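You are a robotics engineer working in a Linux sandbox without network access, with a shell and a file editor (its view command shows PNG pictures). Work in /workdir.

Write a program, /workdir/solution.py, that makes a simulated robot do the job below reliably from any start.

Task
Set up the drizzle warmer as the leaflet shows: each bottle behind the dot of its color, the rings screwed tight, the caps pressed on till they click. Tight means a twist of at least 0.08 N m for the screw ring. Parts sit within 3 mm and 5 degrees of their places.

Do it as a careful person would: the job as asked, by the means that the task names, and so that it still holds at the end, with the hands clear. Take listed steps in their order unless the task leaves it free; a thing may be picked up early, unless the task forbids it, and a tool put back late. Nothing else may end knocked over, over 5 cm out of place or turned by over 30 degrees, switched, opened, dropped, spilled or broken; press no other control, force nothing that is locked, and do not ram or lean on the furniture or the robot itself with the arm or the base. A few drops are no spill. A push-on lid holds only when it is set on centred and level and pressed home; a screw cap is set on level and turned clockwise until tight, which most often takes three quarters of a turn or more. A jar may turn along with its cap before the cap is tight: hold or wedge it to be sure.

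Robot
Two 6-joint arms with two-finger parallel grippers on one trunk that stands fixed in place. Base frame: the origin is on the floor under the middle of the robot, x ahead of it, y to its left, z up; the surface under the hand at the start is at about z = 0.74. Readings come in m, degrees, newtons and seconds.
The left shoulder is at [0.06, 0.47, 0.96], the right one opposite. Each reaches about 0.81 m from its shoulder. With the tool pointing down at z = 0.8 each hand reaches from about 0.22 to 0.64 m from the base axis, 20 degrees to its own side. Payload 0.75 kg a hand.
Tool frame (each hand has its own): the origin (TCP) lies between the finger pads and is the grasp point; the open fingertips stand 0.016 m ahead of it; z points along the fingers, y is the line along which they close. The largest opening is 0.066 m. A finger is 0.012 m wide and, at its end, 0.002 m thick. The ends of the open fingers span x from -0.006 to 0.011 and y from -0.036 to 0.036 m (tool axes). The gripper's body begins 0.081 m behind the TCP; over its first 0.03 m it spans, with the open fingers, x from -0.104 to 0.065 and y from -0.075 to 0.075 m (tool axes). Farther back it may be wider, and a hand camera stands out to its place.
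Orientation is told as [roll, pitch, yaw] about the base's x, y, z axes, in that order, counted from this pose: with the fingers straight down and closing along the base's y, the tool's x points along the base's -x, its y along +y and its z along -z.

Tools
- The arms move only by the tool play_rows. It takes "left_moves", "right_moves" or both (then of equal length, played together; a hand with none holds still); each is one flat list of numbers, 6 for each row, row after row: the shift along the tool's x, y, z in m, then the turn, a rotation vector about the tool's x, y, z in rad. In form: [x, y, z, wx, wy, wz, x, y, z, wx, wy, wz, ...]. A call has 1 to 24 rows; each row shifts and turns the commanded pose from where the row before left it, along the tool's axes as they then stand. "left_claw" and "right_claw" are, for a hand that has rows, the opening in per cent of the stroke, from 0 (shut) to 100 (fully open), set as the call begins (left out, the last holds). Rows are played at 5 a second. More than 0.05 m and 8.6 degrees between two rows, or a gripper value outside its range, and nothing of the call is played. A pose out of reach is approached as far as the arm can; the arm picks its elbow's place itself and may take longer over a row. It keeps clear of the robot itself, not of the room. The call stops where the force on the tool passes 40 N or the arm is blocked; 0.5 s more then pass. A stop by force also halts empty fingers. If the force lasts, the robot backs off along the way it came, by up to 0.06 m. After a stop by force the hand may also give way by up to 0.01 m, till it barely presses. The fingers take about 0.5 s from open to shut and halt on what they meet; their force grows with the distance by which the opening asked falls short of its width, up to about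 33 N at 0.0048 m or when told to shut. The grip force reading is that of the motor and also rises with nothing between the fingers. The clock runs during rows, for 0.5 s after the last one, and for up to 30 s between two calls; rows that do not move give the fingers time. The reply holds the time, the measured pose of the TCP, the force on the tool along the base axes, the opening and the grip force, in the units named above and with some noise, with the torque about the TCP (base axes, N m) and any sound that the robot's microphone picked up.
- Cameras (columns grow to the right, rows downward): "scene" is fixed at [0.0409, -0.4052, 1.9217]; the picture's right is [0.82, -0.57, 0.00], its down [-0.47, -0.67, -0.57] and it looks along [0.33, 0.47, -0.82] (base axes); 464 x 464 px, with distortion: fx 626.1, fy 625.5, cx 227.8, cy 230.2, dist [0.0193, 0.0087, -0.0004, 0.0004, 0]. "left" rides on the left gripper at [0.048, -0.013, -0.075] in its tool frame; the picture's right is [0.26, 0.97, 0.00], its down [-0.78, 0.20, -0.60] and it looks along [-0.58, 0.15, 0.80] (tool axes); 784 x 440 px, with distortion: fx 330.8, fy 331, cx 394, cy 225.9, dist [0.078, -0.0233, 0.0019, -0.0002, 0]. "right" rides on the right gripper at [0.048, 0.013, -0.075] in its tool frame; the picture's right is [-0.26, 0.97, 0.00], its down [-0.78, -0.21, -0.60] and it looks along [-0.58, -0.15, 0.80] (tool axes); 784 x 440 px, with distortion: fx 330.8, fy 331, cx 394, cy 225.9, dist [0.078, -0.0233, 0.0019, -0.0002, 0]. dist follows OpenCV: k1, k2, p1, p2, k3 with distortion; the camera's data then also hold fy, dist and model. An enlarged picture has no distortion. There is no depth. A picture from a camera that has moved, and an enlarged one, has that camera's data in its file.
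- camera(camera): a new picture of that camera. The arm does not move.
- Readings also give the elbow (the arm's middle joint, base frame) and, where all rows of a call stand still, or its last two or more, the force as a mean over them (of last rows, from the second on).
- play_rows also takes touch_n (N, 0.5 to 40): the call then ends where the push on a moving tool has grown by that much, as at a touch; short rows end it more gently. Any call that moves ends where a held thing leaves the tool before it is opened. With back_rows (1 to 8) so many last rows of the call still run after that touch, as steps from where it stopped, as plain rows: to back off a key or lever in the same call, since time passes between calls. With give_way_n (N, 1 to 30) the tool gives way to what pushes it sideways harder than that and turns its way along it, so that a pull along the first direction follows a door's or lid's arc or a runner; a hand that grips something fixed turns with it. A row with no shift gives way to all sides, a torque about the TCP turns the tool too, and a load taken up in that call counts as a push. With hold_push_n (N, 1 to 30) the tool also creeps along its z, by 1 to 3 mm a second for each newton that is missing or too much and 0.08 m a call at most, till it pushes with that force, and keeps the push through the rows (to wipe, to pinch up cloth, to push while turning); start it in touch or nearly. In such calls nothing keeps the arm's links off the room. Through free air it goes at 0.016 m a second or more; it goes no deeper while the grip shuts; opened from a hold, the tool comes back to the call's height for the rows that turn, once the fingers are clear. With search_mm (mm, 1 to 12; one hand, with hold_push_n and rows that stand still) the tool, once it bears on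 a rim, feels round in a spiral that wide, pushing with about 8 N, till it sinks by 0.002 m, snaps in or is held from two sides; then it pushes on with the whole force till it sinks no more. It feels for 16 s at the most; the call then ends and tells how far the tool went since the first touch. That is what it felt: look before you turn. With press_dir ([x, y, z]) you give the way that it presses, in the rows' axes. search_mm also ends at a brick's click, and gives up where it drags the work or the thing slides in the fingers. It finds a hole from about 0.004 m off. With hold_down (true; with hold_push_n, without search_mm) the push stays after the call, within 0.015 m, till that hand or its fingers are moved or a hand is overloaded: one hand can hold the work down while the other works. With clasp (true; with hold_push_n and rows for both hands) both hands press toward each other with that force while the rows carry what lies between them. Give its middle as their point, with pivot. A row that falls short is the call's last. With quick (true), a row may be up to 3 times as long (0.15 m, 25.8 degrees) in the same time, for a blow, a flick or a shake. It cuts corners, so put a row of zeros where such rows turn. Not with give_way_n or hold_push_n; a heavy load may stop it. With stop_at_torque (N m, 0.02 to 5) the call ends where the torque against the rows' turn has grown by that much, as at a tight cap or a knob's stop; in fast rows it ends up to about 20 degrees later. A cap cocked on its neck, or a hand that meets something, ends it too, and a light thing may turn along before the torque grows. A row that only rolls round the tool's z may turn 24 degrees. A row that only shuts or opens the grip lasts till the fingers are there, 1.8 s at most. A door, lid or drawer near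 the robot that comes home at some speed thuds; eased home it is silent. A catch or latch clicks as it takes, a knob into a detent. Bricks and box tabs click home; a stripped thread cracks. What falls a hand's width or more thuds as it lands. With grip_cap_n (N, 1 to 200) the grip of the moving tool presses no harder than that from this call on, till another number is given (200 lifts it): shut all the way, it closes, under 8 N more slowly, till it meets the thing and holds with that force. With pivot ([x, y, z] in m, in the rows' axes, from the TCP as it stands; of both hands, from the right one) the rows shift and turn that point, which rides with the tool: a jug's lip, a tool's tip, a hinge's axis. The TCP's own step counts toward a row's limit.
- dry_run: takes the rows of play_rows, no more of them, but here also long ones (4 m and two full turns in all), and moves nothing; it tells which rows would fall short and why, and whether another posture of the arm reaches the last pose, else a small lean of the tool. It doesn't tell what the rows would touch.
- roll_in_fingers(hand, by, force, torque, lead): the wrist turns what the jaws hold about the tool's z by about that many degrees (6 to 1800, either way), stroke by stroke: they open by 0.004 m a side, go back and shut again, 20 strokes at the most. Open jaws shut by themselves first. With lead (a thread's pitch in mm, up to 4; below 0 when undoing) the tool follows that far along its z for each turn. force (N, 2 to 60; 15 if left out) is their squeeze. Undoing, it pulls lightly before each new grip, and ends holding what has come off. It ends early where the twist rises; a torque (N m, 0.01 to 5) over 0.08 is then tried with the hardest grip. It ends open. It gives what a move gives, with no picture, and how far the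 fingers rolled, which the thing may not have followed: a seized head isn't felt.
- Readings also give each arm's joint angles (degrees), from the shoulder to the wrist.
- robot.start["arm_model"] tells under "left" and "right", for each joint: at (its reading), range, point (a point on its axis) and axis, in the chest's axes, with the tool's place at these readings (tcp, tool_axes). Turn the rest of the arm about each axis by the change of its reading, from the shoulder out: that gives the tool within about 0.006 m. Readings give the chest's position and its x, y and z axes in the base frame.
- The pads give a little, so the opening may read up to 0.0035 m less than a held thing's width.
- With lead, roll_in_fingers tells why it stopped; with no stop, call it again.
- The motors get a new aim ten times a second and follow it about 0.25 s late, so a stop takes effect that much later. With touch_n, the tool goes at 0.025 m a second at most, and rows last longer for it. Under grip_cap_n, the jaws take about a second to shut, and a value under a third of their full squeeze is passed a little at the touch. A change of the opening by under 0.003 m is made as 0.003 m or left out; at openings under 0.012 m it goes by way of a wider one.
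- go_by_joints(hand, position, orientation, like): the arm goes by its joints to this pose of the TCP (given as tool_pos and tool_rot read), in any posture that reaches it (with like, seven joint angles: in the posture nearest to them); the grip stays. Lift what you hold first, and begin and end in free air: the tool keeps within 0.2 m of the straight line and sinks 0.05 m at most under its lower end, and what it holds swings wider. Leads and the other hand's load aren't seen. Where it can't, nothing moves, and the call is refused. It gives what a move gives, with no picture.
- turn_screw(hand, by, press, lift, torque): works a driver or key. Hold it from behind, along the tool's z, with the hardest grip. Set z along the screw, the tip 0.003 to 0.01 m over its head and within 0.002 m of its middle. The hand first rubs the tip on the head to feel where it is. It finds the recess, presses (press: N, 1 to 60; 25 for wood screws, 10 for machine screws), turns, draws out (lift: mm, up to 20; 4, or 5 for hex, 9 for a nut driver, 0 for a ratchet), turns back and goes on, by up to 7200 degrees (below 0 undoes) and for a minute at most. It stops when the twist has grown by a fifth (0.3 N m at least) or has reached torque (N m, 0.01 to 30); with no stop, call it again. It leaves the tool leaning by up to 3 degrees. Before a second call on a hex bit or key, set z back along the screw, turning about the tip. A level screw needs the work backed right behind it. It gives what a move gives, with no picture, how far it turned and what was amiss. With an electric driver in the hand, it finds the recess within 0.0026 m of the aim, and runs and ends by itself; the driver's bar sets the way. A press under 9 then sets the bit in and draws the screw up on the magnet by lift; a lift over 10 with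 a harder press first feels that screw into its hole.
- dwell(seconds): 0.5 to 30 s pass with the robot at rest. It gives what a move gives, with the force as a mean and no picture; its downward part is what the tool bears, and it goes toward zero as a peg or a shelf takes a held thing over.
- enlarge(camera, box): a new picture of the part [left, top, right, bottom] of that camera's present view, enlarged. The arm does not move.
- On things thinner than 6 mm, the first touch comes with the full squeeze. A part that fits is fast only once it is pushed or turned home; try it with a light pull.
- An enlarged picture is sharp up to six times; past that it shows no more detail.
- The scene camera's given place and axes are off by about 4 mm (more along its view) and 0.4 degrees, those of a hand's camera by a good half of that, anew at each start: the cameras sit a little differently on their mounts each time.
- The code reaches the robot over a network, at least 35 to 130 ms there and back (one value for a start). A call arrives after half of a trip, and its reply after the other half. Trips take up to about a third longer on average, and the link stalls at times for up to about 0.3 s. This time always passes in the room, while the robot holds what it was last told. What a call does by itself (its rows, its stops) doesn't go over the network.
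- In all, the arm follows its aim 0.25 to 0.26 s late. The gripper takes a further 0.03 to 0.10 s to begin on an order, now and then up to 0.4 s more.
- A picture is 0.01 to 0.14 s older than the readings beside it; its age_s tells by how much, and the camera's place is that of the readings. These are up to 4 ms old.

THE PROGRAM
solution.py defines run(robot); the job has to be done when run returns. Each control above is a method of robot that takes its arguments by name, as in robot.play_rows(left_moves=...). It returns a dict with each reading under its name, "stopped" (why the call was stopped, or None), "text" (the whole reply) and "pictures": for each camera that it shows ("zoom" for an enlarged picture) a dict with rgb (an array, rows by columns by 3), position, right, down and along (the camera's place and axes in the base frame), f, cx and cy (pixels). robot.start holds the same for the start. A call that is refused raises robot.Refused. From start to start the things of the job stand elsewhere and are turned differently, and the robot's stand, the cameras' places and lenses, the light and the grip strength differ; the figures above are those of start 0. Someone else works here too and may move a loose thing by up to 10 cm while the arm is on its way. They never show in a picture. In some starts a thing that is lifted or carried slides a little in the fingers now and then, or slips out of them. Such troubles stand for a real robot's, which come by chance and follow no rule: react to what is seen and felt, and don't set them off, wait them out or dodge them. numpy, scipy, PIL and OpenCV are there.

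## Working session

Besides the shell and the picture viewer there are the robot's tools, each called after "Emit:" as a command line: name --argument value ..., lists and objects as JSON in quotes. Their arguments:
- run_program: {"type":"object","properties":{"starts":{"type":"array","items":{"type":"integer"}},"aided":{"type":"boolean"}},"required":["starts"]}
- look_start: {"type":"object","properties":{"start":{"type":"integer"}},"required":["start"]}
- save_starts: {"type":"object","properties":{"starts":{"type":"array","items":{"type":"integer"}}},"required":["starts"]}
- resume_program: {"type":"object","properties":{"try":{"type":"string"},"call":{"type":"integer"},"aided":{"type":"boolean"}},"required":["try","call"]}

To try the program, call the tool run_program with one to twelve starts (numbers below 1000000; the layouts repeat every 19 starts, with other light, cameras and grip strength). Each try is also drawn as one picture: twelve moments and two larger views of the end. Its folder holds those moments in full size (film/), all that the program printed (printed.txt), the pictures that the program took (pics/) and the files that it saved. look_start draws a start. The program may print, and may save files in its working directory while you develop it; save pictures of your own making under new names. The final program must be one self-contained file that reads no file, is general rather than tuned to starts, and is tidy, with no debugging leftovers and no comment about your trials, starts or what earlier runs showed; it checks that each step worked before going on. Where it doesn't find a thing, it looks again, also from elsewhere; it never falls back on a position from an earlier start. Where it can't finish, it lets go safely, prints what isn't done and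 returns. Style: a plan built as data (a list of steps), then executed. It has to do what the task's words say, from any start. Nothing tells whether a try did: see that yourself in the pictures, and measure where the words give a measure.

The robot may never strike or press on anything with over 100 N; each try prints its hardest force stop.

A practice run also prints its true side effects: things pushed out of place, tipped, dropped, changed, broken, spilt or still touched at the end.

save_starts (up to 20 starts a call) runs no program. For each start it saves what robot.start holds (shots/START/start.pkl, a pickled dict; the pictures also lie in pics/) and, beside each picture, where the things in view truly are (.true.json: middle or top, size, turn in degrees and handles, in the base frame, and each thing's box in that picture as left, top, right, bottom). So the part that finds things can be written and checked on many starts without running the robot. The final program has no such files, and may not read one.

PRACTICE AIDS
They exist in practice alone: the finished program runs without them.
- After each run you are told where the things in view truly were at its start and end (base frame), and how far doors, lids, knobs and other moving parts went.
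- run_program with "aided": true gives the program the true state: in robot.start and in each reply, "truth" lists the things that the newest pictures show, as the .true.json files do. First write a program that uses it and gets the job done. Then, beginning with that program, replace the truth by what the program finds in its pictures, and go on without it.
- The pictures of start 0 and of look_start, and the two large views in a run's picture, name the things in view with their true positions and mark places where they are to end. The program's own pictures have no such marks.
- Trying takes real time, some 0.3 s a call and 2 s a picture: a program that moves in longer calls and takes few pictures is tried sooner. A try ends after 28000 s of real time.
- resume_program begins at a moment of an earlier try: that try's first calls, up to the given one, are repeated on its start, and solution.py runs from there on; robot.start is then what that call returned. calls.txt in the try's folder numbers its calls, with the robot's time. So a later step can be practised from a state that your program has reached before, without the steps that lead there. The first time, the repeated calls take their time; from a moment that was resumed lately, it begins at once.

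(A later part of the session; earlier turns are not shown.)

```bash
cd /workdir && cat src/45_map.py src/46_find.py src/50_terrain.py src/55_route.py
```

```text
# ---------------------------------------------------------------------------------------------
# Maps of the table, pieced together from many views
# ---------------------------------------------------------------------------------------------

TINT_AXES = unit(np.array([[-1, 2, -1], [1, 0, -1.0]]))


class Grid:
    """Square cells over a patch of the table; rows run along y, columns along x."""

    def __init__(self, low, high, cell):
        self.low, self.cell = np.array(low[:2], float), cell
        self.size = np.ceil((np.array(high[:2]) - self.low) / (8 * cell)).astype(int) * 8
        self.shape = tuple(self.size[::-1])
        self.floor = self.points(TABLE)

    def points(self, height, stride=1):
        x, y = (low + (np.arange(0, n, stride) + (stride - 1) / 2) * self.cell for low, n in zip(self.low, self.size))
        return np.stack(np.broadcast_arrays(x, y[:, None], height), -1)

    def cells(self, points):
        """Row and column of points, clipped to the grid."""
        index = np.clip(np.rint((points[..., :2] - self.low) / self.cell).astype(int), 0, self.size - 1)
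        return index[..., 1], index[..., 0]

    def under(self, thing, margin):
        """Mask of the cells that a thing covers."""
        reach = thing.kind.shape.radius + thing.kind.shape.height / 2 + margin
        (top, bottom), (left, right) = self.cells(thing.middle + np.array([[-reach], [reach]]))
        mask, window = np.zeros(self.shape, bool), np.s_[top:bottom + 1, left:right + 1]
        mask[window] = thing.covers(self.floor[window], margin)
        return mask

    def grown(self, mask, margin):
        """A mask grown by a margin, or shrunk by a negative one."""
        if margin < 0:
            return ~self.grown(~mask, -margin)
        return cv2.distanceTransform((~mask).astype(np.uint8), cv2.DIST_L2, 5) * self.cell <= margin

    def warp(self, view, image, height):
        """An image of the view laid on a level plane, and how well the view sees each cell."""
        coarse = self.points(height, 4)
        away = view.eye - coarse
        span = np.linalg.norm(away, axis=-1)
        weight = np.clip(3 * away[..., 2] / span - 1.5, 0, 1) * np.minimum(view.focal[0] / span / 1000, 2) ** 2
        spots, weight = (cv2.resize(a.astype(np.float32), tuple(self.size))
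                         for a in (view.project(coarse), weight * view.shows(coarse, 6)))
        clear = cv2.remap((~view.fingers).astype(np.uint8), spots, None, cv2.INTER_NEAREST)
        return cv2.remap(image, spots, None, cv2.INTER_LINEAR), weight * cv2.erode(clear, np.ones((5, 5)))


def log_colours(view):
    if "log" not in view.cache:
        view.cache["log"] = np.log(cv2.GaussianBlur(view.rgb.astype(np.float32), (0, 0), 0.8) + 12)
    return view.cache["log"]


def edge_field(views, grid, height):
    """Edges that lie at this height in all views, as complex numbers: clearness and doubled direction."""
    field, total = np.zeros(grid.shape, np.complex64), np.full(grid.shape, 0.3, np.float32)
    add = np.ones((1, 3), np.float32)
    for view in views:
        image, weight = grid.warp(view, log_colours(view), height)
        dx, dy = (cv2.Sobel(image, cv2.CV_32F, i, 1 - i, scale=0.125 * MM / grid.cell) for i in (1, 0))
        xx, xy, yy = (cv2.transform(product, add) for product in (dx * dx, dx * dy, dy * dy))
        power = xx + yy
        sharp = weight * power / (cv2.dilate(power, np.ones((5, 5))) + 1e-9) / (power + (1.5 * view.faint) ** 2)
        field += (xx - yy) * sharp + 2j * (xy * sharp)
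        total += weight
    return field / total


def tints(view):
    """Every pixel's colour without its brightness."""
    colours = log_colours(view)
    return colours - colours.mean(2, keepdims=True)


def table_tint(views):
    """The commonest tint on the table's plane in these views."""
    grid = Grid((0.3, -0.25), (0.6, 0.6), 4 * MM)
    seen = np.vstack([image[weight > 0.1] for image, weight in (grid.warp(v, tints(v), TABLE) for v in views)])[::7]
    trials = seen[::len(seen) // 60]
    tint = max(trials, key=lambda t: (np.linalg.norm(seen - t, axis=1) < 0.04).sum())
    return np.median(seen[np.linalg.norm(seen - tint, axis=1) < 0.06], axis=0)


def bare_pixels(view):
    """1 where a picture shows smooth, table-coloured surface."""
    if "bare" not in view.cache:
        blur = max(1.0, view.focal[0] / 400)
        smooth = cv2.GaussianBlur(log_colours(view), (0, 0), blur)
        odd = np.linalg.norm((smooth - view.arm.table_tint) @ TINT_AXES.T / [0.055, 0.09], axis=2)
        rough = abs(smooth - cv2.GaussianBlur(smooth, (0, 0), 2 * blur)).max(2)
        bare = (odd < 1) & (cv2.blur(rough, (5, 5)) < 0.025)
        view.cache["bare"] = bare.astype(np.float32)
    return view.cache["bare"]


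def bare_map(views, grid, things=()):
    """How bare each cell of the table looks where the things do not hide it, and how well it is seen."""
    total, weights = 0, np.float32(1e-6)
    for view in views:
        layers = np.dstack([bare_pixels(view), np.ones(view.rgb.shape[:2], np.float32)])
        for thing in things:
            points = apply(thing.pose, thing.kind.shape.surface[::3])
            if view.shows(points).any():
                corners = cv2.convexHull(np.clip(view.project(points), -2000, 3000).astype(np.int32))
                cv2.fillConvexPoly(layers, corners, (0, 0))
                cv2.polylines(layers, [corners], True, (0, 0), 4 + int(3 * MM * view.scale(thing.middle)))
        image, weight = grid.warp(view, layers, TABLE)
        total, weights = total + image[..., 0] * weight, weights + image[..., 1] * weight
    return total / weights, weights




# ---------------------------------------------------------------------------------------------
# Finding things
# ---------------------------------------------------------------------------------------------

class Thing:
    """A part of the kit. `support` tells how well its outline was seen, `slot` which dot it belongs to."""

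    def __init__(self, kind, pose, support=1.0):
        self.kind, self.pose, self.support = kind, pose, support
        self.slot, self.placed, self.lost = None, False, False

    @property
    def points(self):
        return apply(self.pose, self.kind.shape.surface)

    @property
    def middle(self):
        return apply(self.pose, Z * self.kind.shape.height / 2)

    @property
    def solid(self):
        return self.kind.shape, self.pose

    def covers(self, points, margin=0.0):
        """Whether points lie over the thing's bounding box, grown by a margin."""
        shape, offset = self.kind.shape, (np.asarray(points) - self.middle) * [1, 1, 0]
        if lean_of(self.pose) % np.pi < 20 * DEG and not self.kind.period:
            return np.linalg.norm(offset, axis=-1) < shape.radius + margin
        return np.all(abs(offset @ self.pose[:3, :3]) < np.r_[shape.half, shape.height / 2] + margin, axis=-1)


def best_views(views, point, count, steep=0.0):
    """The views that show a point largest and most steeply."""
    def worth(view):
        shown = view.shows(point, 10) and not view.behind_fingers(point[None])[0]
        rise = unit(view.eye - point)[2]
        return shown * (rise > steep) * min(view.scale(point), 3000) * rise ** 2
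    return [view for view in sorted(views, key=worth, reverse=True)[:count] if worth(view) > 0]


def on_table(thing, shift):
    """Freedoms of a thing that rests on the table, `shift` mm from where it is thought to be."""
    shape, standing = thing.kind.shape, abs(thing.pose[2, 2]) > 0.9
    spin = 0 if standing and not thing.kind.period else 0.08 * shift / max(shape.radius, shape.height / 2)
    return freedoms((shift, shift, 0.3), (0, 0, spin), lever=-thing.pose[:3, 2] * shape.height / 2)


def solids_round(thing, things):
    """The other things that may hide some of this one."""
    return [other.solid for other in things
            if other is not thing and other.covers(thing.middle, thing.kind.shape.radius + 0.04)]


class Search:
    """Looks for things on a patch of the table by matching their outlines as seen from above."""

    def __init__(self, views, grid):
        self.views, self.grid, self.fields = views, grid, {}
        self.close = grid.cell < MM
        self.bare, self.seen = bare_map(views, grid)
        self.open = grid.grown((self.bare < 0.9) & (self.seen > 0.2), 8 * MM)
        self.ruled_out = np.zeros(grid.shape, bool)

    def rule_out(self, cells):
        self.ruled_out |= cells
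        self.open &= ~cells

    def field(self, level, blur):
        if level not in self.fields:
            self.fields[level] = edge_field(self.views, self.grid, TABLE + level * 3 * MM)
        field = self.fields[level] * ~self.ruled_out
        return blur * (cv2.GaussianBlur(field.real, (0, 0), 0.7 * blur) + 1j * cv2.GaussianBlur(field.imag, (0, 0), 0.7 * blur))

    def guesses(self, kind, rest, count):
        """The poses at which the outline of a kind, resting this way, matches best."""
        shape, grid = kind.shape, self.grid
        eye = apply(inverse(rest), [1e-4, 1e-4, 5])
        edges = shape.edges(eye, 1.5 * MM)
        points, tangents = (np.vstack([edge[k] for edge in edges]) for k in (0, 1))
        shown = np.nonzero(~shape.hides(points, eye) & (abs(tangents @ rest[2, :3]) < 0.8))[0]
        shown = shown[np.linspace(0, len(shown) - 1, min(len(shown), 70)).astype(int)]
        points, angles = apply(rest, points[shown]), heading((tangents[shown] @ rest[:3, :3].T).T)
        levels, level = np.unique(np.rint(points[:, 2] / (3 * MM)).astype(int), return_inverse=True)
        stride = 3 if shape.radius > 0.1 else 2 if shape.height > 0.05 else 1
        period = kind.period if abs(rest[2, 2]) > 0.9 else 2 * np.pi
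        reach = np.linalg.norm(points[:, :2], axis=1).max()
        pad = int(reach / grid.cell) + 2
        fields = np.array([np.pad(self.field(k, stride), pad) for k in levels], np.complex64)
        rows, columns = np.nonzero(self.open[::stride, ::stride])
        centres = (rows * stride + pad) * fields.shape[2] + columns * stride + pad
        yaws = np.linspace(0, period, int(period * reach / (1.5 * (stride + 0.5) * grid.cell)) + 1, endpoint=False)
        scores = np.zeros((len(yaws), len(centres)), np.float32)
        for score, yaw in zip(scores, yaws):
            steps = np.rint(points @ turn(Z * yaw).T / grid.cell).astype(int)
            for k, (dx, dy, _), angle in zip(level, steps, angles + yaw):
                score -= (fields[k].take(centres + dy * fields.shape[2] + dx) * np.complex64(np.exp(-2j * angle))).real
        best, found = scores.max(0, initial=0) / len(points), []
        while len(found) < count and best.max(initial=0) > 0.02:
            k = best.argmax()
            place = grid.floor[rows[k] * stride, columns[k] * stride]
            found.append(flat(*place, yaws[scores[:, k].argmax()]) @ rest)
            best[np.hypot(rows - rows[k], columns - columns[k]) * stride * grid.cell < 0.7 * shape.half.min()] = 0
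        return found

    def tint_share(self, kind, pose):
        """How much of a thing's surface has the colour of its kind."""
        if kind.tint is None:
            return 1.0
        points = apply(pose, kind.shape.surface)
        points = points[points[:, 2] > points[:, 2].max() - 3 * MM]
        shares = []
        for view in best_views(self.views, points.mean(0), 4):
            u, v = np.clip(view.project(points), 0, view.size - 1).astype(int).T
            tint = log_colours(view)[v, u] - view.arm.table_tint
            tint -= tint.mean(1, keepdims=True)
            shares.append(np.mean((unit(tint) @ kind.tint > 0.93) & (np.linalg.norm(tint, axis=1) > 0.18)))
        return np.median(shares) if shares else 0.0

    def find(self, kind, known, count, rests=None):
        """Up to `count` things of a kind that are not among the known ones, the likeliest first."""
        for thing in known:
            self.rule_out(self.grid.under(thing, 4 * MM))
        fits, large = [], kind.shape.radius > 0.1
        for rest in rests or kind.rests:
            for pose in self.guesses(kind, rest, count + (3 if kind.tint is not None or large else 8)):
                thing = Thing(kind, pose)
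                if self.tint_share(kind, pose) > 0.25:
                    fit = Fit(kind.shape, pose, best_views(self.views, thing.middle, 5), on_table(thing, 1.5),
                              solids_round(thing, known), coarse=large or self.close)
                    fits.append(Thing(kind, fit.pose, fit.support))
        found = []
        for thing in sorted(fits, key=lambda thing: -thing.support):
            if not any(other.covers(thing.middle, 3 * MM) for other in found):
                found.append(thing)
        return found[:count]


# ---------------------------------------------------------------------------------------------
# Keeping clear of things
# ---------------------------------------------------------------------------------------------

AREA = Grid((0.16, -0.36), (0.8, 0.8), 1.25 * MM)
REACHES = np.array([0, 1, 2, 3, 5, 8, 12, 18, 26])
FAR = REACHES[-1] * AREA.cell


def lattice(*axes):
    return np.array(list(itertools.product(*axes))) * MM


FINGER_POINTS = np.vstack([
    lattice(np.linspace(np.interp(z, (-71, -48, 16.4), (-31, -24, -0.9)), np.interp(z, (-50, -37, 16.4), (28, 20, 9.4)), 4),
            (np.interp(z, (-48, 16.4), (6, 0)), np.interp(z, (-48, 16.4), (29, 2))), [z])
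    for z in (16.4, 13, 9, 4, -2, -9, -17, -26, -36, -47, -58, -70)])
PALM_POINTS = np.vstack([
    lattice((-31, -11, 9, 28), np.linspace(-80, 80, 9), (-72, -100)),
    lattice((28, 48, 68), (-25, -8, 8, 25), (-68, -95)),
    lattice(np.linspace(-120, -45, 5), (-35, -12, 12, 35), (-95, -145)),
    lattice((-35, 0, 35), (-35, 35), np.linspace(-120, -225, 5)),
    lattice((-40, 40), [0], np.linspace(-120, -225, 5))])
PALM_PAD, FOREARM_PAD, SWEEP_GAP = 1 * MM, 40 * MM, 16 * MM
TRUNK_FRONT, TRUNK_HEIGHT = 0.186, 98


def arm_points(arm, poses, opening, load=np.zeros((0, 3))):
    """Points on load, fingers, palm and forearm for every tool pose, and how thickly each is padded."""
    finger = FINGER_POINTS + Y * opening / 2
    hand = np.vstack([load, finger, finger * [1, -1, 1], PALM_POINTS])
    wrists, shares = arm.wrist(poses)[:, None], np.linspace(0, 1, 12)[:, None]
    forearm = wrists + shares * (arm.elbow(arm.joints(poses))[:, None] - wrists)
    pads = np.repeat([0, PALM_PAD, FOREARM_PAD], [len(load) + 2 * len(finger), len(PALM_POINTS), len(shares)])
    return np.hstack([hand @ poses[:, :3, :3].transpose(0, 2, 1) + poses[:, None, :3, 3], forearm]), pads


class Terrain:
    """A map of how high things stand (in mm), from the robot's trunk to the wall on its left."""

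    def __init__(self, clutter, things, wall):
        heights, self.wall = clutter.copy(), wall
        heights[AREA.floor[..., 0] < TRUNK_FRONT] = TRUNK_HEIGHT
        for thing in things:
            points = thing.points
            tops = np.ceil((points[:, 2] - TABLE) / MM)
            corners = np.rint((points[:, :2] - AREA.low) / AREA.cell * 8).astype(np.int32)
            own = np.zeros_like(heights)
            for top in np.arange(tops.max(), 0, -3)[::-1]:
                cv2.fillConvexPoly(own, cv2.convexHull(corners[tops > top - 3]), int(top), shift=3)
            heights = np.maximum(heights, own)
        layers = []
        for step in range(1, REACHES[-1] + 1):
            heights = cv2.dilate(heights, cv2.getStructuringElement(cv2.MORPH_CROSS if step % 3 else cv2.MORPH_RECT, (3, 3)))
            if step in REACHES:
                layers.append(heights)
        self.layers = np.stack(layers, -1)

    def gaps(self, points, wall_slack=0.0):
        """Distance from points to the nearest thing; beyond FAR only the height above things counts."""
        rows, columns = AREA.cells(points)
        gaps, tallest = self.wall + wall_slack - points[..., 1], self.layers[rows, columns, -1]
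        near = (tallest > 0) & (points[..., 2] < TABLE + tallest * MM + 2 * FAR)
        tops = self.layers[rows[near], columns[near]]
        above = np.maximum(points[near][:, 2:] - TABLE - tops * MM, 0)
        gaps[near] = np.minimum(gaps[near], np.where(tops > 0, np.hypot(REACHES[:-1] * AREA.cell, above), 1).min(1))
        return gaps

    def room(self, arm, poses, opening):
        """For every tool pose, the arm's least clearance; that of the palm counts only half."""
        points, pads = arm_points(arm, poses, opening)
        points[..., 2] -= np.maximum(pads - PALM_PAD, 0)
        floor = points[..., 2] - TABLE
        floor = np.where(pads > 0, floor, np.where(floor > 0.8 * MM, 1, 0))
        return ((np.minimum(self.gaps(points), floor) - np.minimum(pads, PALM_PAD)) * np.where(pads > 0, 0.55, 1)).min(1)

    def passable(self, arm, poses):
        """Whether the arm, as it is loaded, can sweep through these poses."""
        points, pads = arm_points(arm, poses, arm.opening, *([arm.load.points] if arm.load else []))
        points[..., 2] -= np.maximum(pads - PALM_PAD, 0)
        gaps = np.minimum(self.gaps(points, SWEEP_GAP), points[..., 2] - TABLE)
        return (gaps - np.minimum(pads, PALM_PAD)).min() > SWEEP_GAP


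# ---------------------------------------------------------------------------------------------
# Choosing grasps, and where to set a part down in between when no single grasp will do
# ---------------------------------------------------------------------------------------------

SLACK = 12 * MM
STEEPEST = 53 * DEG
HOP_COST = 4.0


def opening_for(width):
    return min(width + SLACK, STROKE)


def strain(arm, poses):
    """How awkward every tool pose is for the arm; infinite if it is out of reach."""
    q = arm.joints(poses) - arm.errors[:6]
    margins = np.minimum(q - JOINT_LOW, JOINT_HIGH - q)
    cost = (np.maximum(1 - margins / (25 * DEG), 0) ** 2).sum(1) * 2 + 0.15 * (q[:, [3, 5]] ** 2).sum(1)
    return np.where(margins.min(1) > 0, cost, np.inf)


def pose_costs(arm, poses, opening, terrain, rise):
    """What it costs to come straight down from `rise` onto every tool pose; near a failed one, more."""
    tilt = np.arccos(np.clip(-poses[:, 2, 2], -1, 1))
    raised = poses + frame(Z * rise) - np.eye(4)
    cost = np.maximum(strain(arm, poses), strain(arm, raised)) + (tilt / (35 * DEG)) ** 2
    for failed in arm.shunned:
        cost += 8 * np.exp(-((poses - failed) ** 2 * [3, 3, 3, 1000]).sum((1, 2)))
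    fine = np.isfinite(cost)
    if fine.any():
        room = terrain.room(arm, poses[fine], opening)
        cost[fine] += np.where(room > 0, (np.maximum(9 * MM - room, 0) / (3.5 * MM)) ** 2, np.inf)
    return cost


class Choices:
    """For a part at one pose: the best hold of every family for every arm, and what it costs."""

    def __init__(self, arms, kind, pose, terrain, rise):
        self.pose = pose
        tools = pose @ kind.tools
        level = (-tools[:, 2, 2] > np.cos(STEEPEST)) & (abs(tools[:, 2, 1]) < np.sin(abs(wrap(kind.leans, np.pi / 2)) + 5 * DEG))
        costs = np.full((len(arms), len(tools)), np.inf)
        for cost, arm in zip(costs, arms):
            for width in set(kind.widths[level]):
                some = level & (kind.widths == width)
                cost[some] = pose_costs(arm, tools[some], opening_for(width), terrain, rise)
        by_family = costs[:, kind.families]
        self.cost = by_family.min(2)
        self.hold = kind.families[np.arange(len(kind.families)), by_family.argmin(2)]


class Move:
    """One pick and put: `hold` takes the part; held as `final` is, it is to come to `target`.

    `station` is the pose in which it then comes to rest, or None if the target is its seat.
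    """

    def __init__(self, thing, arm, hold, final, target, cost, station=None):
        self.thing, self.arm, self.hold, self.final = thing, arm, hold, final
        self.target, self.cost, self.station = target, cost, station


def route(arms, thing, start, finish, stations=(), may_arrive=True):
    """The first move on the cheapest way from `start` to `finish` (Choices), by way of any stations.

    At a station a part may be let go leaning by one pitch step; it then rocks onto its foot.
    """
    kind = thing.kind
    holding, makeshift, pitch = np.array([(hold.grip.cost, hold.grip.makeshift, hold.pitch)
                                          for hold in (kind.holds[k] for k in kind.families[:, 0])]).T
    arrive = finish.cost + np.where(makeshift, np.inf, (pitch / (22 * DEG)) ** 2 + (pitch / (38 * DEG)) ** 6)
    ways = np.full((*arrive.shape, 1), np.inf)
    if stations:
        picks = np.array([station.cost for station in stations])
        puts = picks[..., kind.neighbours] + [0, 1.5, 1.5]
        for _ in range(3):
            ahead = (picks + holding + np.minimum(arrive, ways.min(2))).min((1, 2))
            ways = (puts + ahead[:, None, None, None] + HOP_COST).transpose(1, 2, 0, 3).reshape(*arrive.shape, -1)
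    totals = start.cost + holding + np.array([arrive + (0 if may_arrive else np.inf), ways.min(2)])
    stops, a, family = np.unravel_index(totals.argmin(), totals.shape)
    hold = kind.holds[start.hold[a, family]]
    if not stops:
        return Move(thing, arms[a], hold, kind.holds[finish.hold[a, family]], finish.pose, totals.min())
    index, step = divmod(ways[a, family].argmin(), 3)
    station = stations[index]
    put = kind.holds[station.hold[a, kind.neighbours[family, step]]]
    final = next(h for h in (kind.holds[k] for k in kind.families[family]) if h.facing == put.facing)
    return Move(thing, arms[a], hold, final, station.pose @ put.tool @ inverse(final.tool), totals.min(), station.pose)
```

```bash
cd /workdir && cat src/60_world.py src/65_handling.py
```

```text
# ---------------------------------------------------------------------------------------------
# The work place: what is where, and moving about in it
# ---------------------------------------------------------------------------------------------

# Tool poses (x, y, z; yaw, tilt, lean in degrees) that show the whole table and exercise all joints.
SURVEY = {
    "left": [(0.26, 0.12, 1.08, -90, -20, 20), (0.30, 0.26, 1.00, -30, -20, 0), (0.26, 0.26, 1.04, 0, -10, -10),
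             (0.30, 0.44, 1.00, -10, -10, -20), (0.44, 0.34, 1.04, 10, -20, 0), (0.48, 0.08, 1.08, 70, -10, -20),
             (0.48, 0.32, 1.04, 90, -20, -20), (0.50, 0.46, 1.04, 100, -10, 10), (0.32, 0.54, 1.00, 10, -10, 10),
             (0.56, 0.57, 1.08, -90, -20, 0), (0.60, 0.38, 1.05, -120, -20, 0), (0.56, 0.20, 1.08, -150, -20, 20),
             (0.48, 0.18, 1.08, -150, -20, 0), (0.26, 0.57, 1.00, -90, -10, 0)],
    "right": [(0.54, -0.30, 1.06, 110, 10, 0), (0.48, -0.24, 1.04, 140, -10, 10), (0.48, -0.12, 1.04, 160, -20, 0),
              (0.38, -0.22, 1.08, 100, -10, -10), (0.26, -0.20, 1.00, 80, 0, 0), (0.36, -0.08, 1.00, 40, 0, -15),
              (0.26, 0.02, 1.00, 0, -10, 10), (0.44, -0.06, 1.08, -50, -20, 20)]}
PARKING = np.array([0.22, 0, 0.1])
CLUTTER_HEIGHT = 48
WALL_GAP = 0.03
SEEN = 0.62


def colour_at(views, point, radius):
    """Median log colour of a level disc, relative to the table's tint."""
    disc = point + lattice(*[(-0.6, -0.2, 0.2, 0.6)] * 2, [0]) * radius / MM
    colours = []
    for view in best_views(views, point, 4):
        u, v = np.clip(np.rint(view.project(disc)), 0, view.size - 1).astype(int).T
        colours.append(np.median(log_colours(view)[v, u], axis=0) - view.arm.table_tint)
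    return np.median(colours, axis=0) if colours else np.zeros(3)


class World:
    def __init__(self, robot):
        self.arms = [Arm(robot, side) for side in SURVEY]
        self.things, self.wall = [], np.inf
        self.clutter, self.table = np.zeros(AREA.shape, np.uint16), np.ones(AREA.shape, bool)

    def all(self, name):
        return [thing for thing in self.things if thing.kind.name == name]

    def under(self, thing):
        """The parts of the bottle on which a thing sits, if it does."""
        return [other for other in self.things if other.placed and other.kind.shape.radius < 0.1
                and norm((other.middle - thing.middle)[:2]) < 15 * MM]

    def terrain(self, without=(), arm=None, more=()):
        """What is in the way; for an arm, that includes the other one unless it is parked."""
        heights = self.clutter.copy()
        for other in self.arms:
            if arm not in (None, other) and not other.parked:
                points, pads = arm_points(other, other.here[None], other.opening)
                for point, pad, row, column in zip(points[0], pads + 0.025, *AREA.cells(points[0])):
                    cv2.circle(heights, (int(column), int(row)), int(pad / AREA.cell), 1000, -1)
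        held = [other.load.thing for other in self.arms if other.load]
        return Terrain(heights, [thing for thing in (*self.things, *more) if not thing.lost and thing not in (*without, *held)], self.wall)

    # -- moving about

    def way(self, arm, goal):
        """Tool poses that lead up, across and down to a goal, no higher than need be."""
        terrain, start = self.terrain(arm=arm), arm.here
        for detour, height in itertools.product((0, 0.12, 0.2), np.arange(min(start[2, 3], goal[2, 3]), 1.15, 0.02)):
            up, over = (shifted(pose, Z * max(height - pose[2, 3], 0)) for pose in (start, goal))
            aside = [shifted(pose, -Y * max(pose[1, 3] + detour - self.wall, 0)) for pose in (up, over)]
            stops = [arm.within_reach(pose) for pose in (up, *aside, over)]
            postures = np.array([arm.readings_for(pose) for pose in stops])
            sweep = np.vstack([np.linspace(a, b, int(abs(b - a).max() / (4 * DEG)) + (4 if norm(b - a) else 1))
                               for a, b in zip(postures, postures[1:])])
            if terrain.passable(arm, np.array([arm.tool_pose(q, arm.errors) for q in sweep])):
                return stops
        raise Setback(f"the {arm.side} arm finds no free way")

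    def travel(self, arm, goal):
        for other in self.arms:
            if other is not arm and not other.load:
                self.park(other)
        self.carry_on(arm, goal)

    def carry_on(self, arm, goal):
        goal = arm.within_reach(goal)
        up, *across = self.way(arm, goal)
        arm.parked = False
        if up[2, 3] > arm.here[2, 3] + 4 * MM:
            arm.move(up)
        for last, stop in zip([up] + across, across):
            if norm(difference(stop, last)) > 1e-6 and not arm.go(arm.readings_for(stop)):
                raise Setback(f"the {arm.side} arm was stopped on its way: {arm.reply['stopped']}")
        if goal[2, 3] < across[-1][2, 3] - 4 * MM:
            arm.move(goal)

    def park(self, arm):
        if not arm.parked:
            if arm.here[2, 3] < 1.0:
                arm.move(arm.within_reach(shifted(arm.here, Z * (1.0 - arm.here[2, 3]))))
            parking = hand_pose(arm.shoulder + PARKING, 0)
            if arm.here[1, 3] > self.wall - 0.15:
                arm.go(arm.readings_for(arm.within_reach(shifted(arm.here, Y * (self.wall - 0.15 - arm.here[1, 3])))))
            arm.go(arm.readings_for(parking))
            arm.parked = True

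    # -- taking stock

    def photograph(self):
        views = []
        for arm in self.arms[::-1]:
            self.park(arm)
        for arm in self.arms:
            arm.grip(STROKE)
            arm.parked = False
            for x, y, z, yaw, tilt, lean in SURVEY[arm.side]:
                arm.jump(arm.joints(frame((x, y, z), turn(Z * yaw * DEG) @ turn(X * lean * DEG) @ turn(-Y * tilt * DEG) @ DOWN)))
                views.append(arm.look())
            self.park(arm)
        return views

    def take_stock(self, views):
        """Calibrates the arms on the views and finds the kit in them."""
        for arm in self.arms:
            arm.finger_sights = []
            arm.sight_fingers([view for view in views if view.arm is arm][:8])
        for gate, slack in ((8 * DEG, 20), (0.5 * DEG, 2)):
            points, sightings = feature_tracks(views, gate)
            adjust_bundle(self.arms, views, points, sightings, slack=slack)
        for arm in self.arms:
            arm.table_tint = table_tint([view for view in views if view.arm is arm])
        self.things = []
        self.find_kinds(Search(views, AREA), ("warmer", "cover", "liner", "stand", "bottle", "ring"))
        marked = [thing for thing in self.things if len(thing.kind.marks) and thing.support > thing.kind.sure]
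        marks, mark_sightings = landmark_tracks(marked, views)
        everything, heights = np.vstack([points, marks]), [TABLE + m[2] for thing in marked for m in thing.kind.marks]
        misses = adjust_bundle(self.arms, views, everything,
                               np.vstack([sightings, mark_sightings + [0, len(points), 0, 0, 0]]), heights, slack=3)
        for thing in self.things:
            thing.pose[2, 3] = TABLE
            thing.pose = Fit(thing.kind.shape, thing.pose, best_views(views, thing.middle, 6), on_table(thing, 3)).pose
        self.find_kinds(self.search_table(views), ("cap", "thermometer", "nozzle"))
        firm = np.bincount(sightings[:, 1].astype(int), misses[:len(sightings)] > 1.5) == 0
        self.map_clutter(views, everything[:len(points)][firm])

    def find_kinds(self, search, names):
        for kind in (KINDS[name] for name in names):
            self.things += search.find(kind, self.things, kind.count, kind.rests[:2 if kind.name == "cap" else 1])

    def search_table(self, views):
        """A search of the whole table that leaves out bulky things which are no part of the kit."""
        search = Search(views, AREA)
        taken = np.any([AREA.under(thing, 12 * MM) for thing in self.things], axis=0)
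        search.rule_out(AREA.grown(AREA.grown((search.bare < 0.3) & ~taken, -28 * MM), 36 * MM))
        return search

    def map_clutter(self, views, points):
        """Finds the table's edges and whatever else stands on it; tall things are taken as slopes."""
        bare, seen = bare_map(views, AREA, self.things)
        clear = AREA.grown(AREA.grown((bare > 0.8) & (seen > 0.1), -15 * MM), 15 * MM)
        rows, columns = (np.nonzero(clear.mean(axis) > 0.12)[0] for axis in (1, 0))
        self.table = np.zeros(AREA.shape, bool)
        self.table[:rows.max(), columns.min():] = True
        self.wall = AREA.floor[rows.max(), 0, 1] + WALL_GAP
        foreign = (bare < 0.3) & (seen > 0.1) & AREA.grown(self.table, -8 * MM)
        blobs, count = ndimage.label(AREA.grown(AREA.grown(foreign, -12 * MM), 14 * MM))
        self.clutter = (ndimage.binary_fill_holes(blobs) * CLUTTER_HEIGHT).astype(np.uint16)
        high = points[points[:, 2] > TABLE + 0.025]
        for label in range(1, count + 1):
            own = high[blobs[AREA.cells(high)] == label]
            if len(own) > 15 and np.percentile(own[:, 2], 80) > TABLE + CLUTTER_HEIGHT * MM:
                weights = np.ones(len(own))
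                for _ in range(8):
                    plane = np.linalg.lstsq(np.c_[own[:, :2], np.ones(len(own))] * weights[:, None], own[:, 2] * weights)[0]
                    weights = 1 / np.hypot(own[:, :2] @ plane[:2] + plane[2] - own[:, 2], 5 * MM)
                cells = AREA.grown(blobs == label, 6 * MM)
                self.clutter[cells] = np.clip((AREA.floor[cells][:, :2] @ plane[:2] + plane[2] - TABLE) / MM + 12, 12, 290)

    def match_colours(self, views):
        """Gives every bottle the slot behind the dot that is most like the dot on its top."""
        bottles, warmer = self.all("bottle"), self.all("warmer")[0]
        dots = np.array([colour_at(views, apply(warmer.pose, np.array([x, DOT_Y, 50]) * MM), DOT_RADIUS * MM) for x in SLOT_X])
        tops = np.array([colour_at(views, apply(bottle.pose, Z * BOTTLE.height), 4 * MM) for bottle in bottles])
        gaps = np.linalg.norm((tops - tops.mean(0))[:, None] - (dots - dots.mean(0)), axis=2)
        for bottle, slot in zip(bottles, min(itertools.permutations(range(4)), key=lambda p: gaps[range(4), p].sum())):
            bottle.slot = slot

    # -- looking closer

    def examine(self, point, radius, count=3, arms=None):
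        """Views of the surroundings of a point, from directions as different as can be reached."""
        best = None
        for arm in arms or [arm for arm in self.arms if not arm.load]:
            terrain = self.terrain(arm=arm if arms else None)
            turns = np.array([hand_pose(np.zeros(3), yaw * DEG, tilt * DEG)
                              for yaw in range(0, 360, 15) for tilt in (-18, -3, 12, 27)] * 3)
            spans = np.repeat([0.14 + radius, 0.2 + radius, 0.28 + radius], len(turns) // 3)
            cameras = turns @ arm.mount
            rays = cameras[:, :3, 2]
            poses = turns.copy()
            poses[:, :3, 3] = point - rays * spans[:, None] - cameras[:, :3, 3]
            costs = strain(arm, poses) + 12 * spans + 4 * np.maximum(0.7 + rays[:, 2], 0)
            fine = np.isfinite(costs)
            if fine.any():
                sight = point - rays[fine, None] * np.linspace(0.045, 0.2, 20)[:, None]
                costs[fine] += np.where(terrain.room(arm, poses[fine], STROKE) > 13 * MM, 0, np.inf)
                costs[fine] += 4 * (terrain.gaps(sight).min(1) < 5 * MM)
            chosen, total = [], 0.0
            for _ in range(count):
                apart = np.arccos(np.clip((rays @ rays[chosen].T).max(1, initial=0), -1, 1))
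                worth = 6 * np.minimum(apart, 1) - costs
                chosen.append(worth.argmax())
                total += worth.max()
            if np.isfinite(total) and (best is None or total > best[0]):
                best = (total, arm, sorted(poses[chosen], key=lambda pose: arm.joints(pose)[5]))
        if best is None:
            raise Setback("no camera can be brought near enough")
        _, arm, poses = best
        views = []
        for pose in poses:
            self.travel(arm, pose)
            if arm.opening < STROKE - 3 * MM:
                arm.grip(STROKE)
            views.append(arm.look(point, radius))
        return views

    def inspect(self, thing, point):
        """Looks for a thing close round a point; notes its pose and returns True if it is there."""
        shape = thing.kind.shape
        radius = max(shape.radius, shape.height / 2) + 18 * MM
        views = self.examine(np.r_[point[:2], TABLE + shape.height / 3], radius, 4)
        grid = Grid(point - radius, point + radius, AREA.cell if radius > 0.05 else 0.7 * MM)
        found = Search(views, grid).find(thing.kind, self.others(thing), 1)
        if not found or found[0].support < SEEN * thing.kind.sure + 0.05:
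            return False
        self.relocate(thing, found[0].pose)
        thing.support = 1.0
        return True

    def others(self, thing):
        return [other for other in self.things if other is not thing and not other.lost
                and not (other.placed and thing.kind.name == "warmer")]

    def relocate(self, thing, pose):
        """Notes a thing's new pose; what is set up in the warmer goes along with it."""
        if thing.kind.name == "warmer":
            for other in self.things:
                if other.placed:
                    other.pose = pose @ inverse(thing.pose) @ other.pose
        thing.pose, thing.lost = pose, False

    def find_again(self, thing):
        """Looks for a thing where it was, then round about, then all over the table."""
        last, kind = thing.middle, thing.kind
        thing.lost = True
        if self.inspect(thing, last):
            return
        reach = 0.12 + max(kind.shape.radius, kind.shape.height / 2)
        for wide in (False, True):
            if wide:
                search = self.search_table(self.photograph())
            else:
                views = self.examine(np.r_[last[:2], TABLE], 0.13, 5)
                search = Search(views, Grid(last - reach, last + reach, AREA.cell))
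            for guess in search.find(kind, self.others(thing), 3):
                if guess.support > SEEN * kind.sure and self.inspect(thing, guess.middle):
                    return
        raise Setback(f"a {kind.name} is nowhere to be seen")

    def free_spots(self, thing, count=16):
        """Places with room to set a thing down, those that both arms reach well first."""
        need = max(thing.kind.shape.radius, thing.kind.shape.height / 2 * (thing.kind.name == "thermometer")) + 18 * MM
        spots = AREA.floor[AREA.grown(self.table, -need)][::7]
        room = ~AREA.grown(self.terrain([thing]).layers[..., 0] > 0, need)
        spots = spots[room[AREA.cells(spots)]]
        middle = np.c_[np.full(len(spots), 0.34), np.clip(spots[:, 1], -0.02, 0.06)]
        chosen = []
        spots = spots[np.argsort(np.linalg.norm((spots[:, :2] - middle) * [1, 0.6], axis=1))]
        while len(spots) and len(chosen) < count:
            chosen.append(spots[0])
            spots = spots[np.linalg.norm(spots - spots[0], axis=1) > 0.06]
        return chosen

    def stations(self, thing, any_way=False):
        """Choices for every place and way in which a thing may be set down in between."""
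        kind, terrain = thing.kind, self.terrain([thing])
        standing = [rest for rest in kind.rests if rest[2, 2] > 0.9]
        lying = [rest for rest in kind.rests if abs(rest[2, 2]) < 0.9 and (any_way or thing.pose[2, 2] < 0.9)]
        yaws = np.arange(0, 2 * np.pi, 30 * DEG)
        upright_yaws = yaws[:6] if kind.shape.radius > 0.1 else yaws[:1]
        rests = [flat(0, 0, 0, yaw) @ rest for some, turns in ((standing, upright_yaws), (lying, yaws))
                 for rest in some for yaw in turns]
        return [Choices(self.arms, kind, shifted(rest, spot), terrain, 0.04)
                for spot in self.free_spots(thing) for rest in rests]

    def best_move(self, things, seat, rise, bearers=()):
        """The cheapest first move that brings one of some like things toward a seat."""
        kind = things[0].kind
        finish = Choices(self.arms, kind, seat, self.terrain([*things, *bearers]), rise)
        starts = [Choices(self.arms, kind, thing.pose, self.terrain([thing, *self.under(thing)]), 0.05) for thing in things]
        moves = [route(self.arms, thing, start, finish) for thing, start in zip(things, starts)]
        least = 3 * finish.cost.min() + HOP_COST
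        if min(move.cost for move in moves) > least:
            easiest = int(np.argmin([start.cost.min() + 3 * lean_of(thing.pose) for thing, start in zip(things, starts)]))
            moves.append(route(self.arms, things[easiest], starts[easiest], finish, self.stations(things[easiest])))
        return min(moves, key=lambda move: move.cost)

    def clearing_move(self, thing, later):
        """The move that brings a thing to the front, if the things `later` would get in the way of it."""
        now = Choices(self.arms, thing.kind, thing.pose, self.terrain([thing]), 0.05)
        then = Choices(self.arms, thing.kind, thing.pose, self.terrain([thing, *self.all("bottle")], more=later), 0.05)
        if then.cost.min() > now.cost.min() + HOP_COST / 2:
            stations = self.stations(thing)
            return route(self.arms, thing, now, min(stations, key=lambda s: s.cost[0].min()), stations, False)


# ---------------------------------------------------------------------------------------------
# Taking parts up and setting them down
# ---------------------------------------------------------------------------------------------

MOST_HOPS = 6


class Load:
    """A part between an arm's fingers; `hold` is its pose in the tool's frame."""

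    def __init__(self, thing, hold, opening):
        self.thing, self.hold, self.opening = thing, hold, opening

    @property
    def points(self):
        surface = self.thing.kind.shape.surface
        return apply(self.hold, surface[::len(surface) // 150 + 1])

    def tool_for(self, pose):
        return pose @ inverse(self.hold)

    def follow(self, arm):
        self.thing.pose = arm.here @ self.hold
        if arm.opening < 0.3 * self.opening:
            arm.load, self.thing.lost = None, True
            raise Setback(f"the {self.thing.kind.name} slipped out of the fingers")


def clearing_height(thing, tool):
    """How far the tool has to rise for its fingertips to be well above a thing."""
    return max(thing.points[:, 2].max() + 10 * MM - apply(tool, FINGERTIP)[2], 18 * MM)


def take(world, move):
    """Goes to a part, looks whether it is still there, and picks it up."""
    arm, thing, hold, kind = move.arm, move.thing, move.hold, move.thing.kind
    rise = clearing_height(thing, thing.pose @ hold.tool)
    arm.grip(opening_for(hold.grip.width))
    world.travel(arm, shifted(thing.pose @ hold.tool, Z * (rise + 18 * MM)))
    fit = Fit(kind.shape, thing.pose, [arm.look(thing.points, 8 * MM)], on_table(thing, 2.5),
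              solids_round(thing, world.others(thing)))
    if fit.support < SEEN * kind.sure:
        thing.lost = True
        raise Setback(f"the {kind.name} is not where it was")
    thing.pose = fit.pose
    grasp = thing.pose @ hold.tool
    top = shifted(grasp, Z * rise)
    arm.settle(shifted(top, -Z * 6 * MM), shifted(top, Z * 8 * MM), FINGERTIP, 1.2 * MM)
    arm.settle(grasp, top, FINGERTIP, 1.8 * MM, afresh=False)
    if arm.miss(grasp, FINGERTIP)[2] < -1.5 * MM:
        arm.lower(grasp, FINGERTIP)
    arrived = norm(arm.miss(grasp, FINGERTIP)) < 3.5 * MM
    if arrived:
        arm.grip(0, rows=4)
    if not -4.5 * MM < arm.opening - hold.grip.width < 2 * MM:
        thing.lost = True
        arm.shunned.append(grasp)
        raise Setback(f"the fingers did not {'close on' if arrived else 'get down beside'} the {kind.name}")
    offset = arm.miss(grasp, FINGERTIP) @ arm.here[:3, :3] * [1, 0, 1]
    arm.load = Load(thing, shifted(inverse(move.final.tool), offset), arm.opening)
    arm.lift(20 * MM)


def check_hold(arm, view=None):
    """Finds out how the part sits between the fingers; it may have slid."""
    load, shape = arm.load, arm.load.thing.kind.shape
    pose, view = load.thing.pose, view or arm.look(load.thing.points, 6 * MM)
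    lever = pose[:3, 3] - apply(arm.here, FINGERTIP - 4 * MM * Z)
    spin = min(0.1 / shape.radius, 3)
    fits = []
    for slide in (1, 4):
        fits.append(Fit(shape, pose, [view], freedoms((slide, 0.3, slide), (0.3 * spin, slide * spin, 0.3 * spin),
                                                     arm.here[:3, :3], lever)))
        if fits[0].support > load.thing.kind.sure:
            break
    fit = fits[-1] if fits[-1].support > fits[0].support + 0.05 else fits[0]
    if fit.support < SEEN * load.thing.kind.sure:
        raise Setback(f"the {load.thing.kind.name} cannot be made out between the fingers")
    load.hold, load.thing.pose = inverse(arm.here) @ fit.pose, fit.pose


def let_go(arm):
    thing, opening = arm.load.thing, arm.load.opening
    arm.rest()
    arm.load = None
    arm.grip(opening_for(opening + 2 * MM), rows=2)
    arm.lift(clearing_height(thing, arm.here) + 18 * MM)


def set_down(world, arm, target, station):
    """Puts the held part on the table."""
    load = arm.load
    world.travel(arm, shifted(load.tool_for(target), Z * 25 * MM))
    try:
        check_hold(arm)
    except Setback:
        target = shifted(target, Z * 2 * MM)
    else:
        target = shifted(target, Z * (TABLE - apply(target, load.thing.kind.shape.surface)[:, 2].min()))
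    goal = load.tool_for(target)
    top = shifted(goal, Z * 16 * MM)
    arm.settle(shifted(goal, Z * 4 * MM), top, FINGERTIP, 1.5 * MM)
    arm.drop(shifted(goal, -Z * MM), top)
    let_go(arm)
    load.thing.pose = station


def bring(world, things, seat, rise, bearers=()):
    """Gets one of some like parts into a hand that can put it on a seat; returns that arm."""
    for _ in range(MOST_HOPS):
        for thing in things:
            if thing.lost:
                world.find_again(thing)
        move = world.best_move(things, seat, rise, bearers)
        if not np.isfinite(move.cost):
            raise Setback(f"no way is open to bring a {move.thing.kind.name} to its place")
        take(world, move)
        if move.station is None:
            return move.arm
        set_down(world, move.arm, move.target, move.station)
        things = [move.thing]
    raise Setback(f"the {things[0].kind.name} does not come to lie as it should")


def free_hands(world):
    """After a setback: sets down whatever is held and draws both hands back."""
    for arm in world.arms:
        if not arm.load and not arm.parked:
            arm.rest()
            arm.grip(opening_for(arm.opening), rows=2)
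            arm.lift(40 * MM)
    for arm in world.arms:
        if arm.load:
            arm.lift(50 * MM)
            thing, hold = arm.load.thing, arm.load.hold
            likest = np.argmax(np.einsum("nij,ji->n", thing.kind.tools[:, :3, :3], hold[:3, :3])
                               - abs(thing.kind.widths - arm.opening) / (10 * MM))
            choice = world.arms.index(arm), (thing.kind.families == likest).any(1).argmax()
            station = min(world.stations(thing, True), key=lambda s: s.cost[choice] + lean_of(s.pose))
            final = thing.kind.holds[station.hold[choice]]
            arm.load.hold = hold @ flat(0, 0, 0, thing.kind.holds[likest].facing - final.facing)
            set_down(world, arm, station.pose, station.pose)
```

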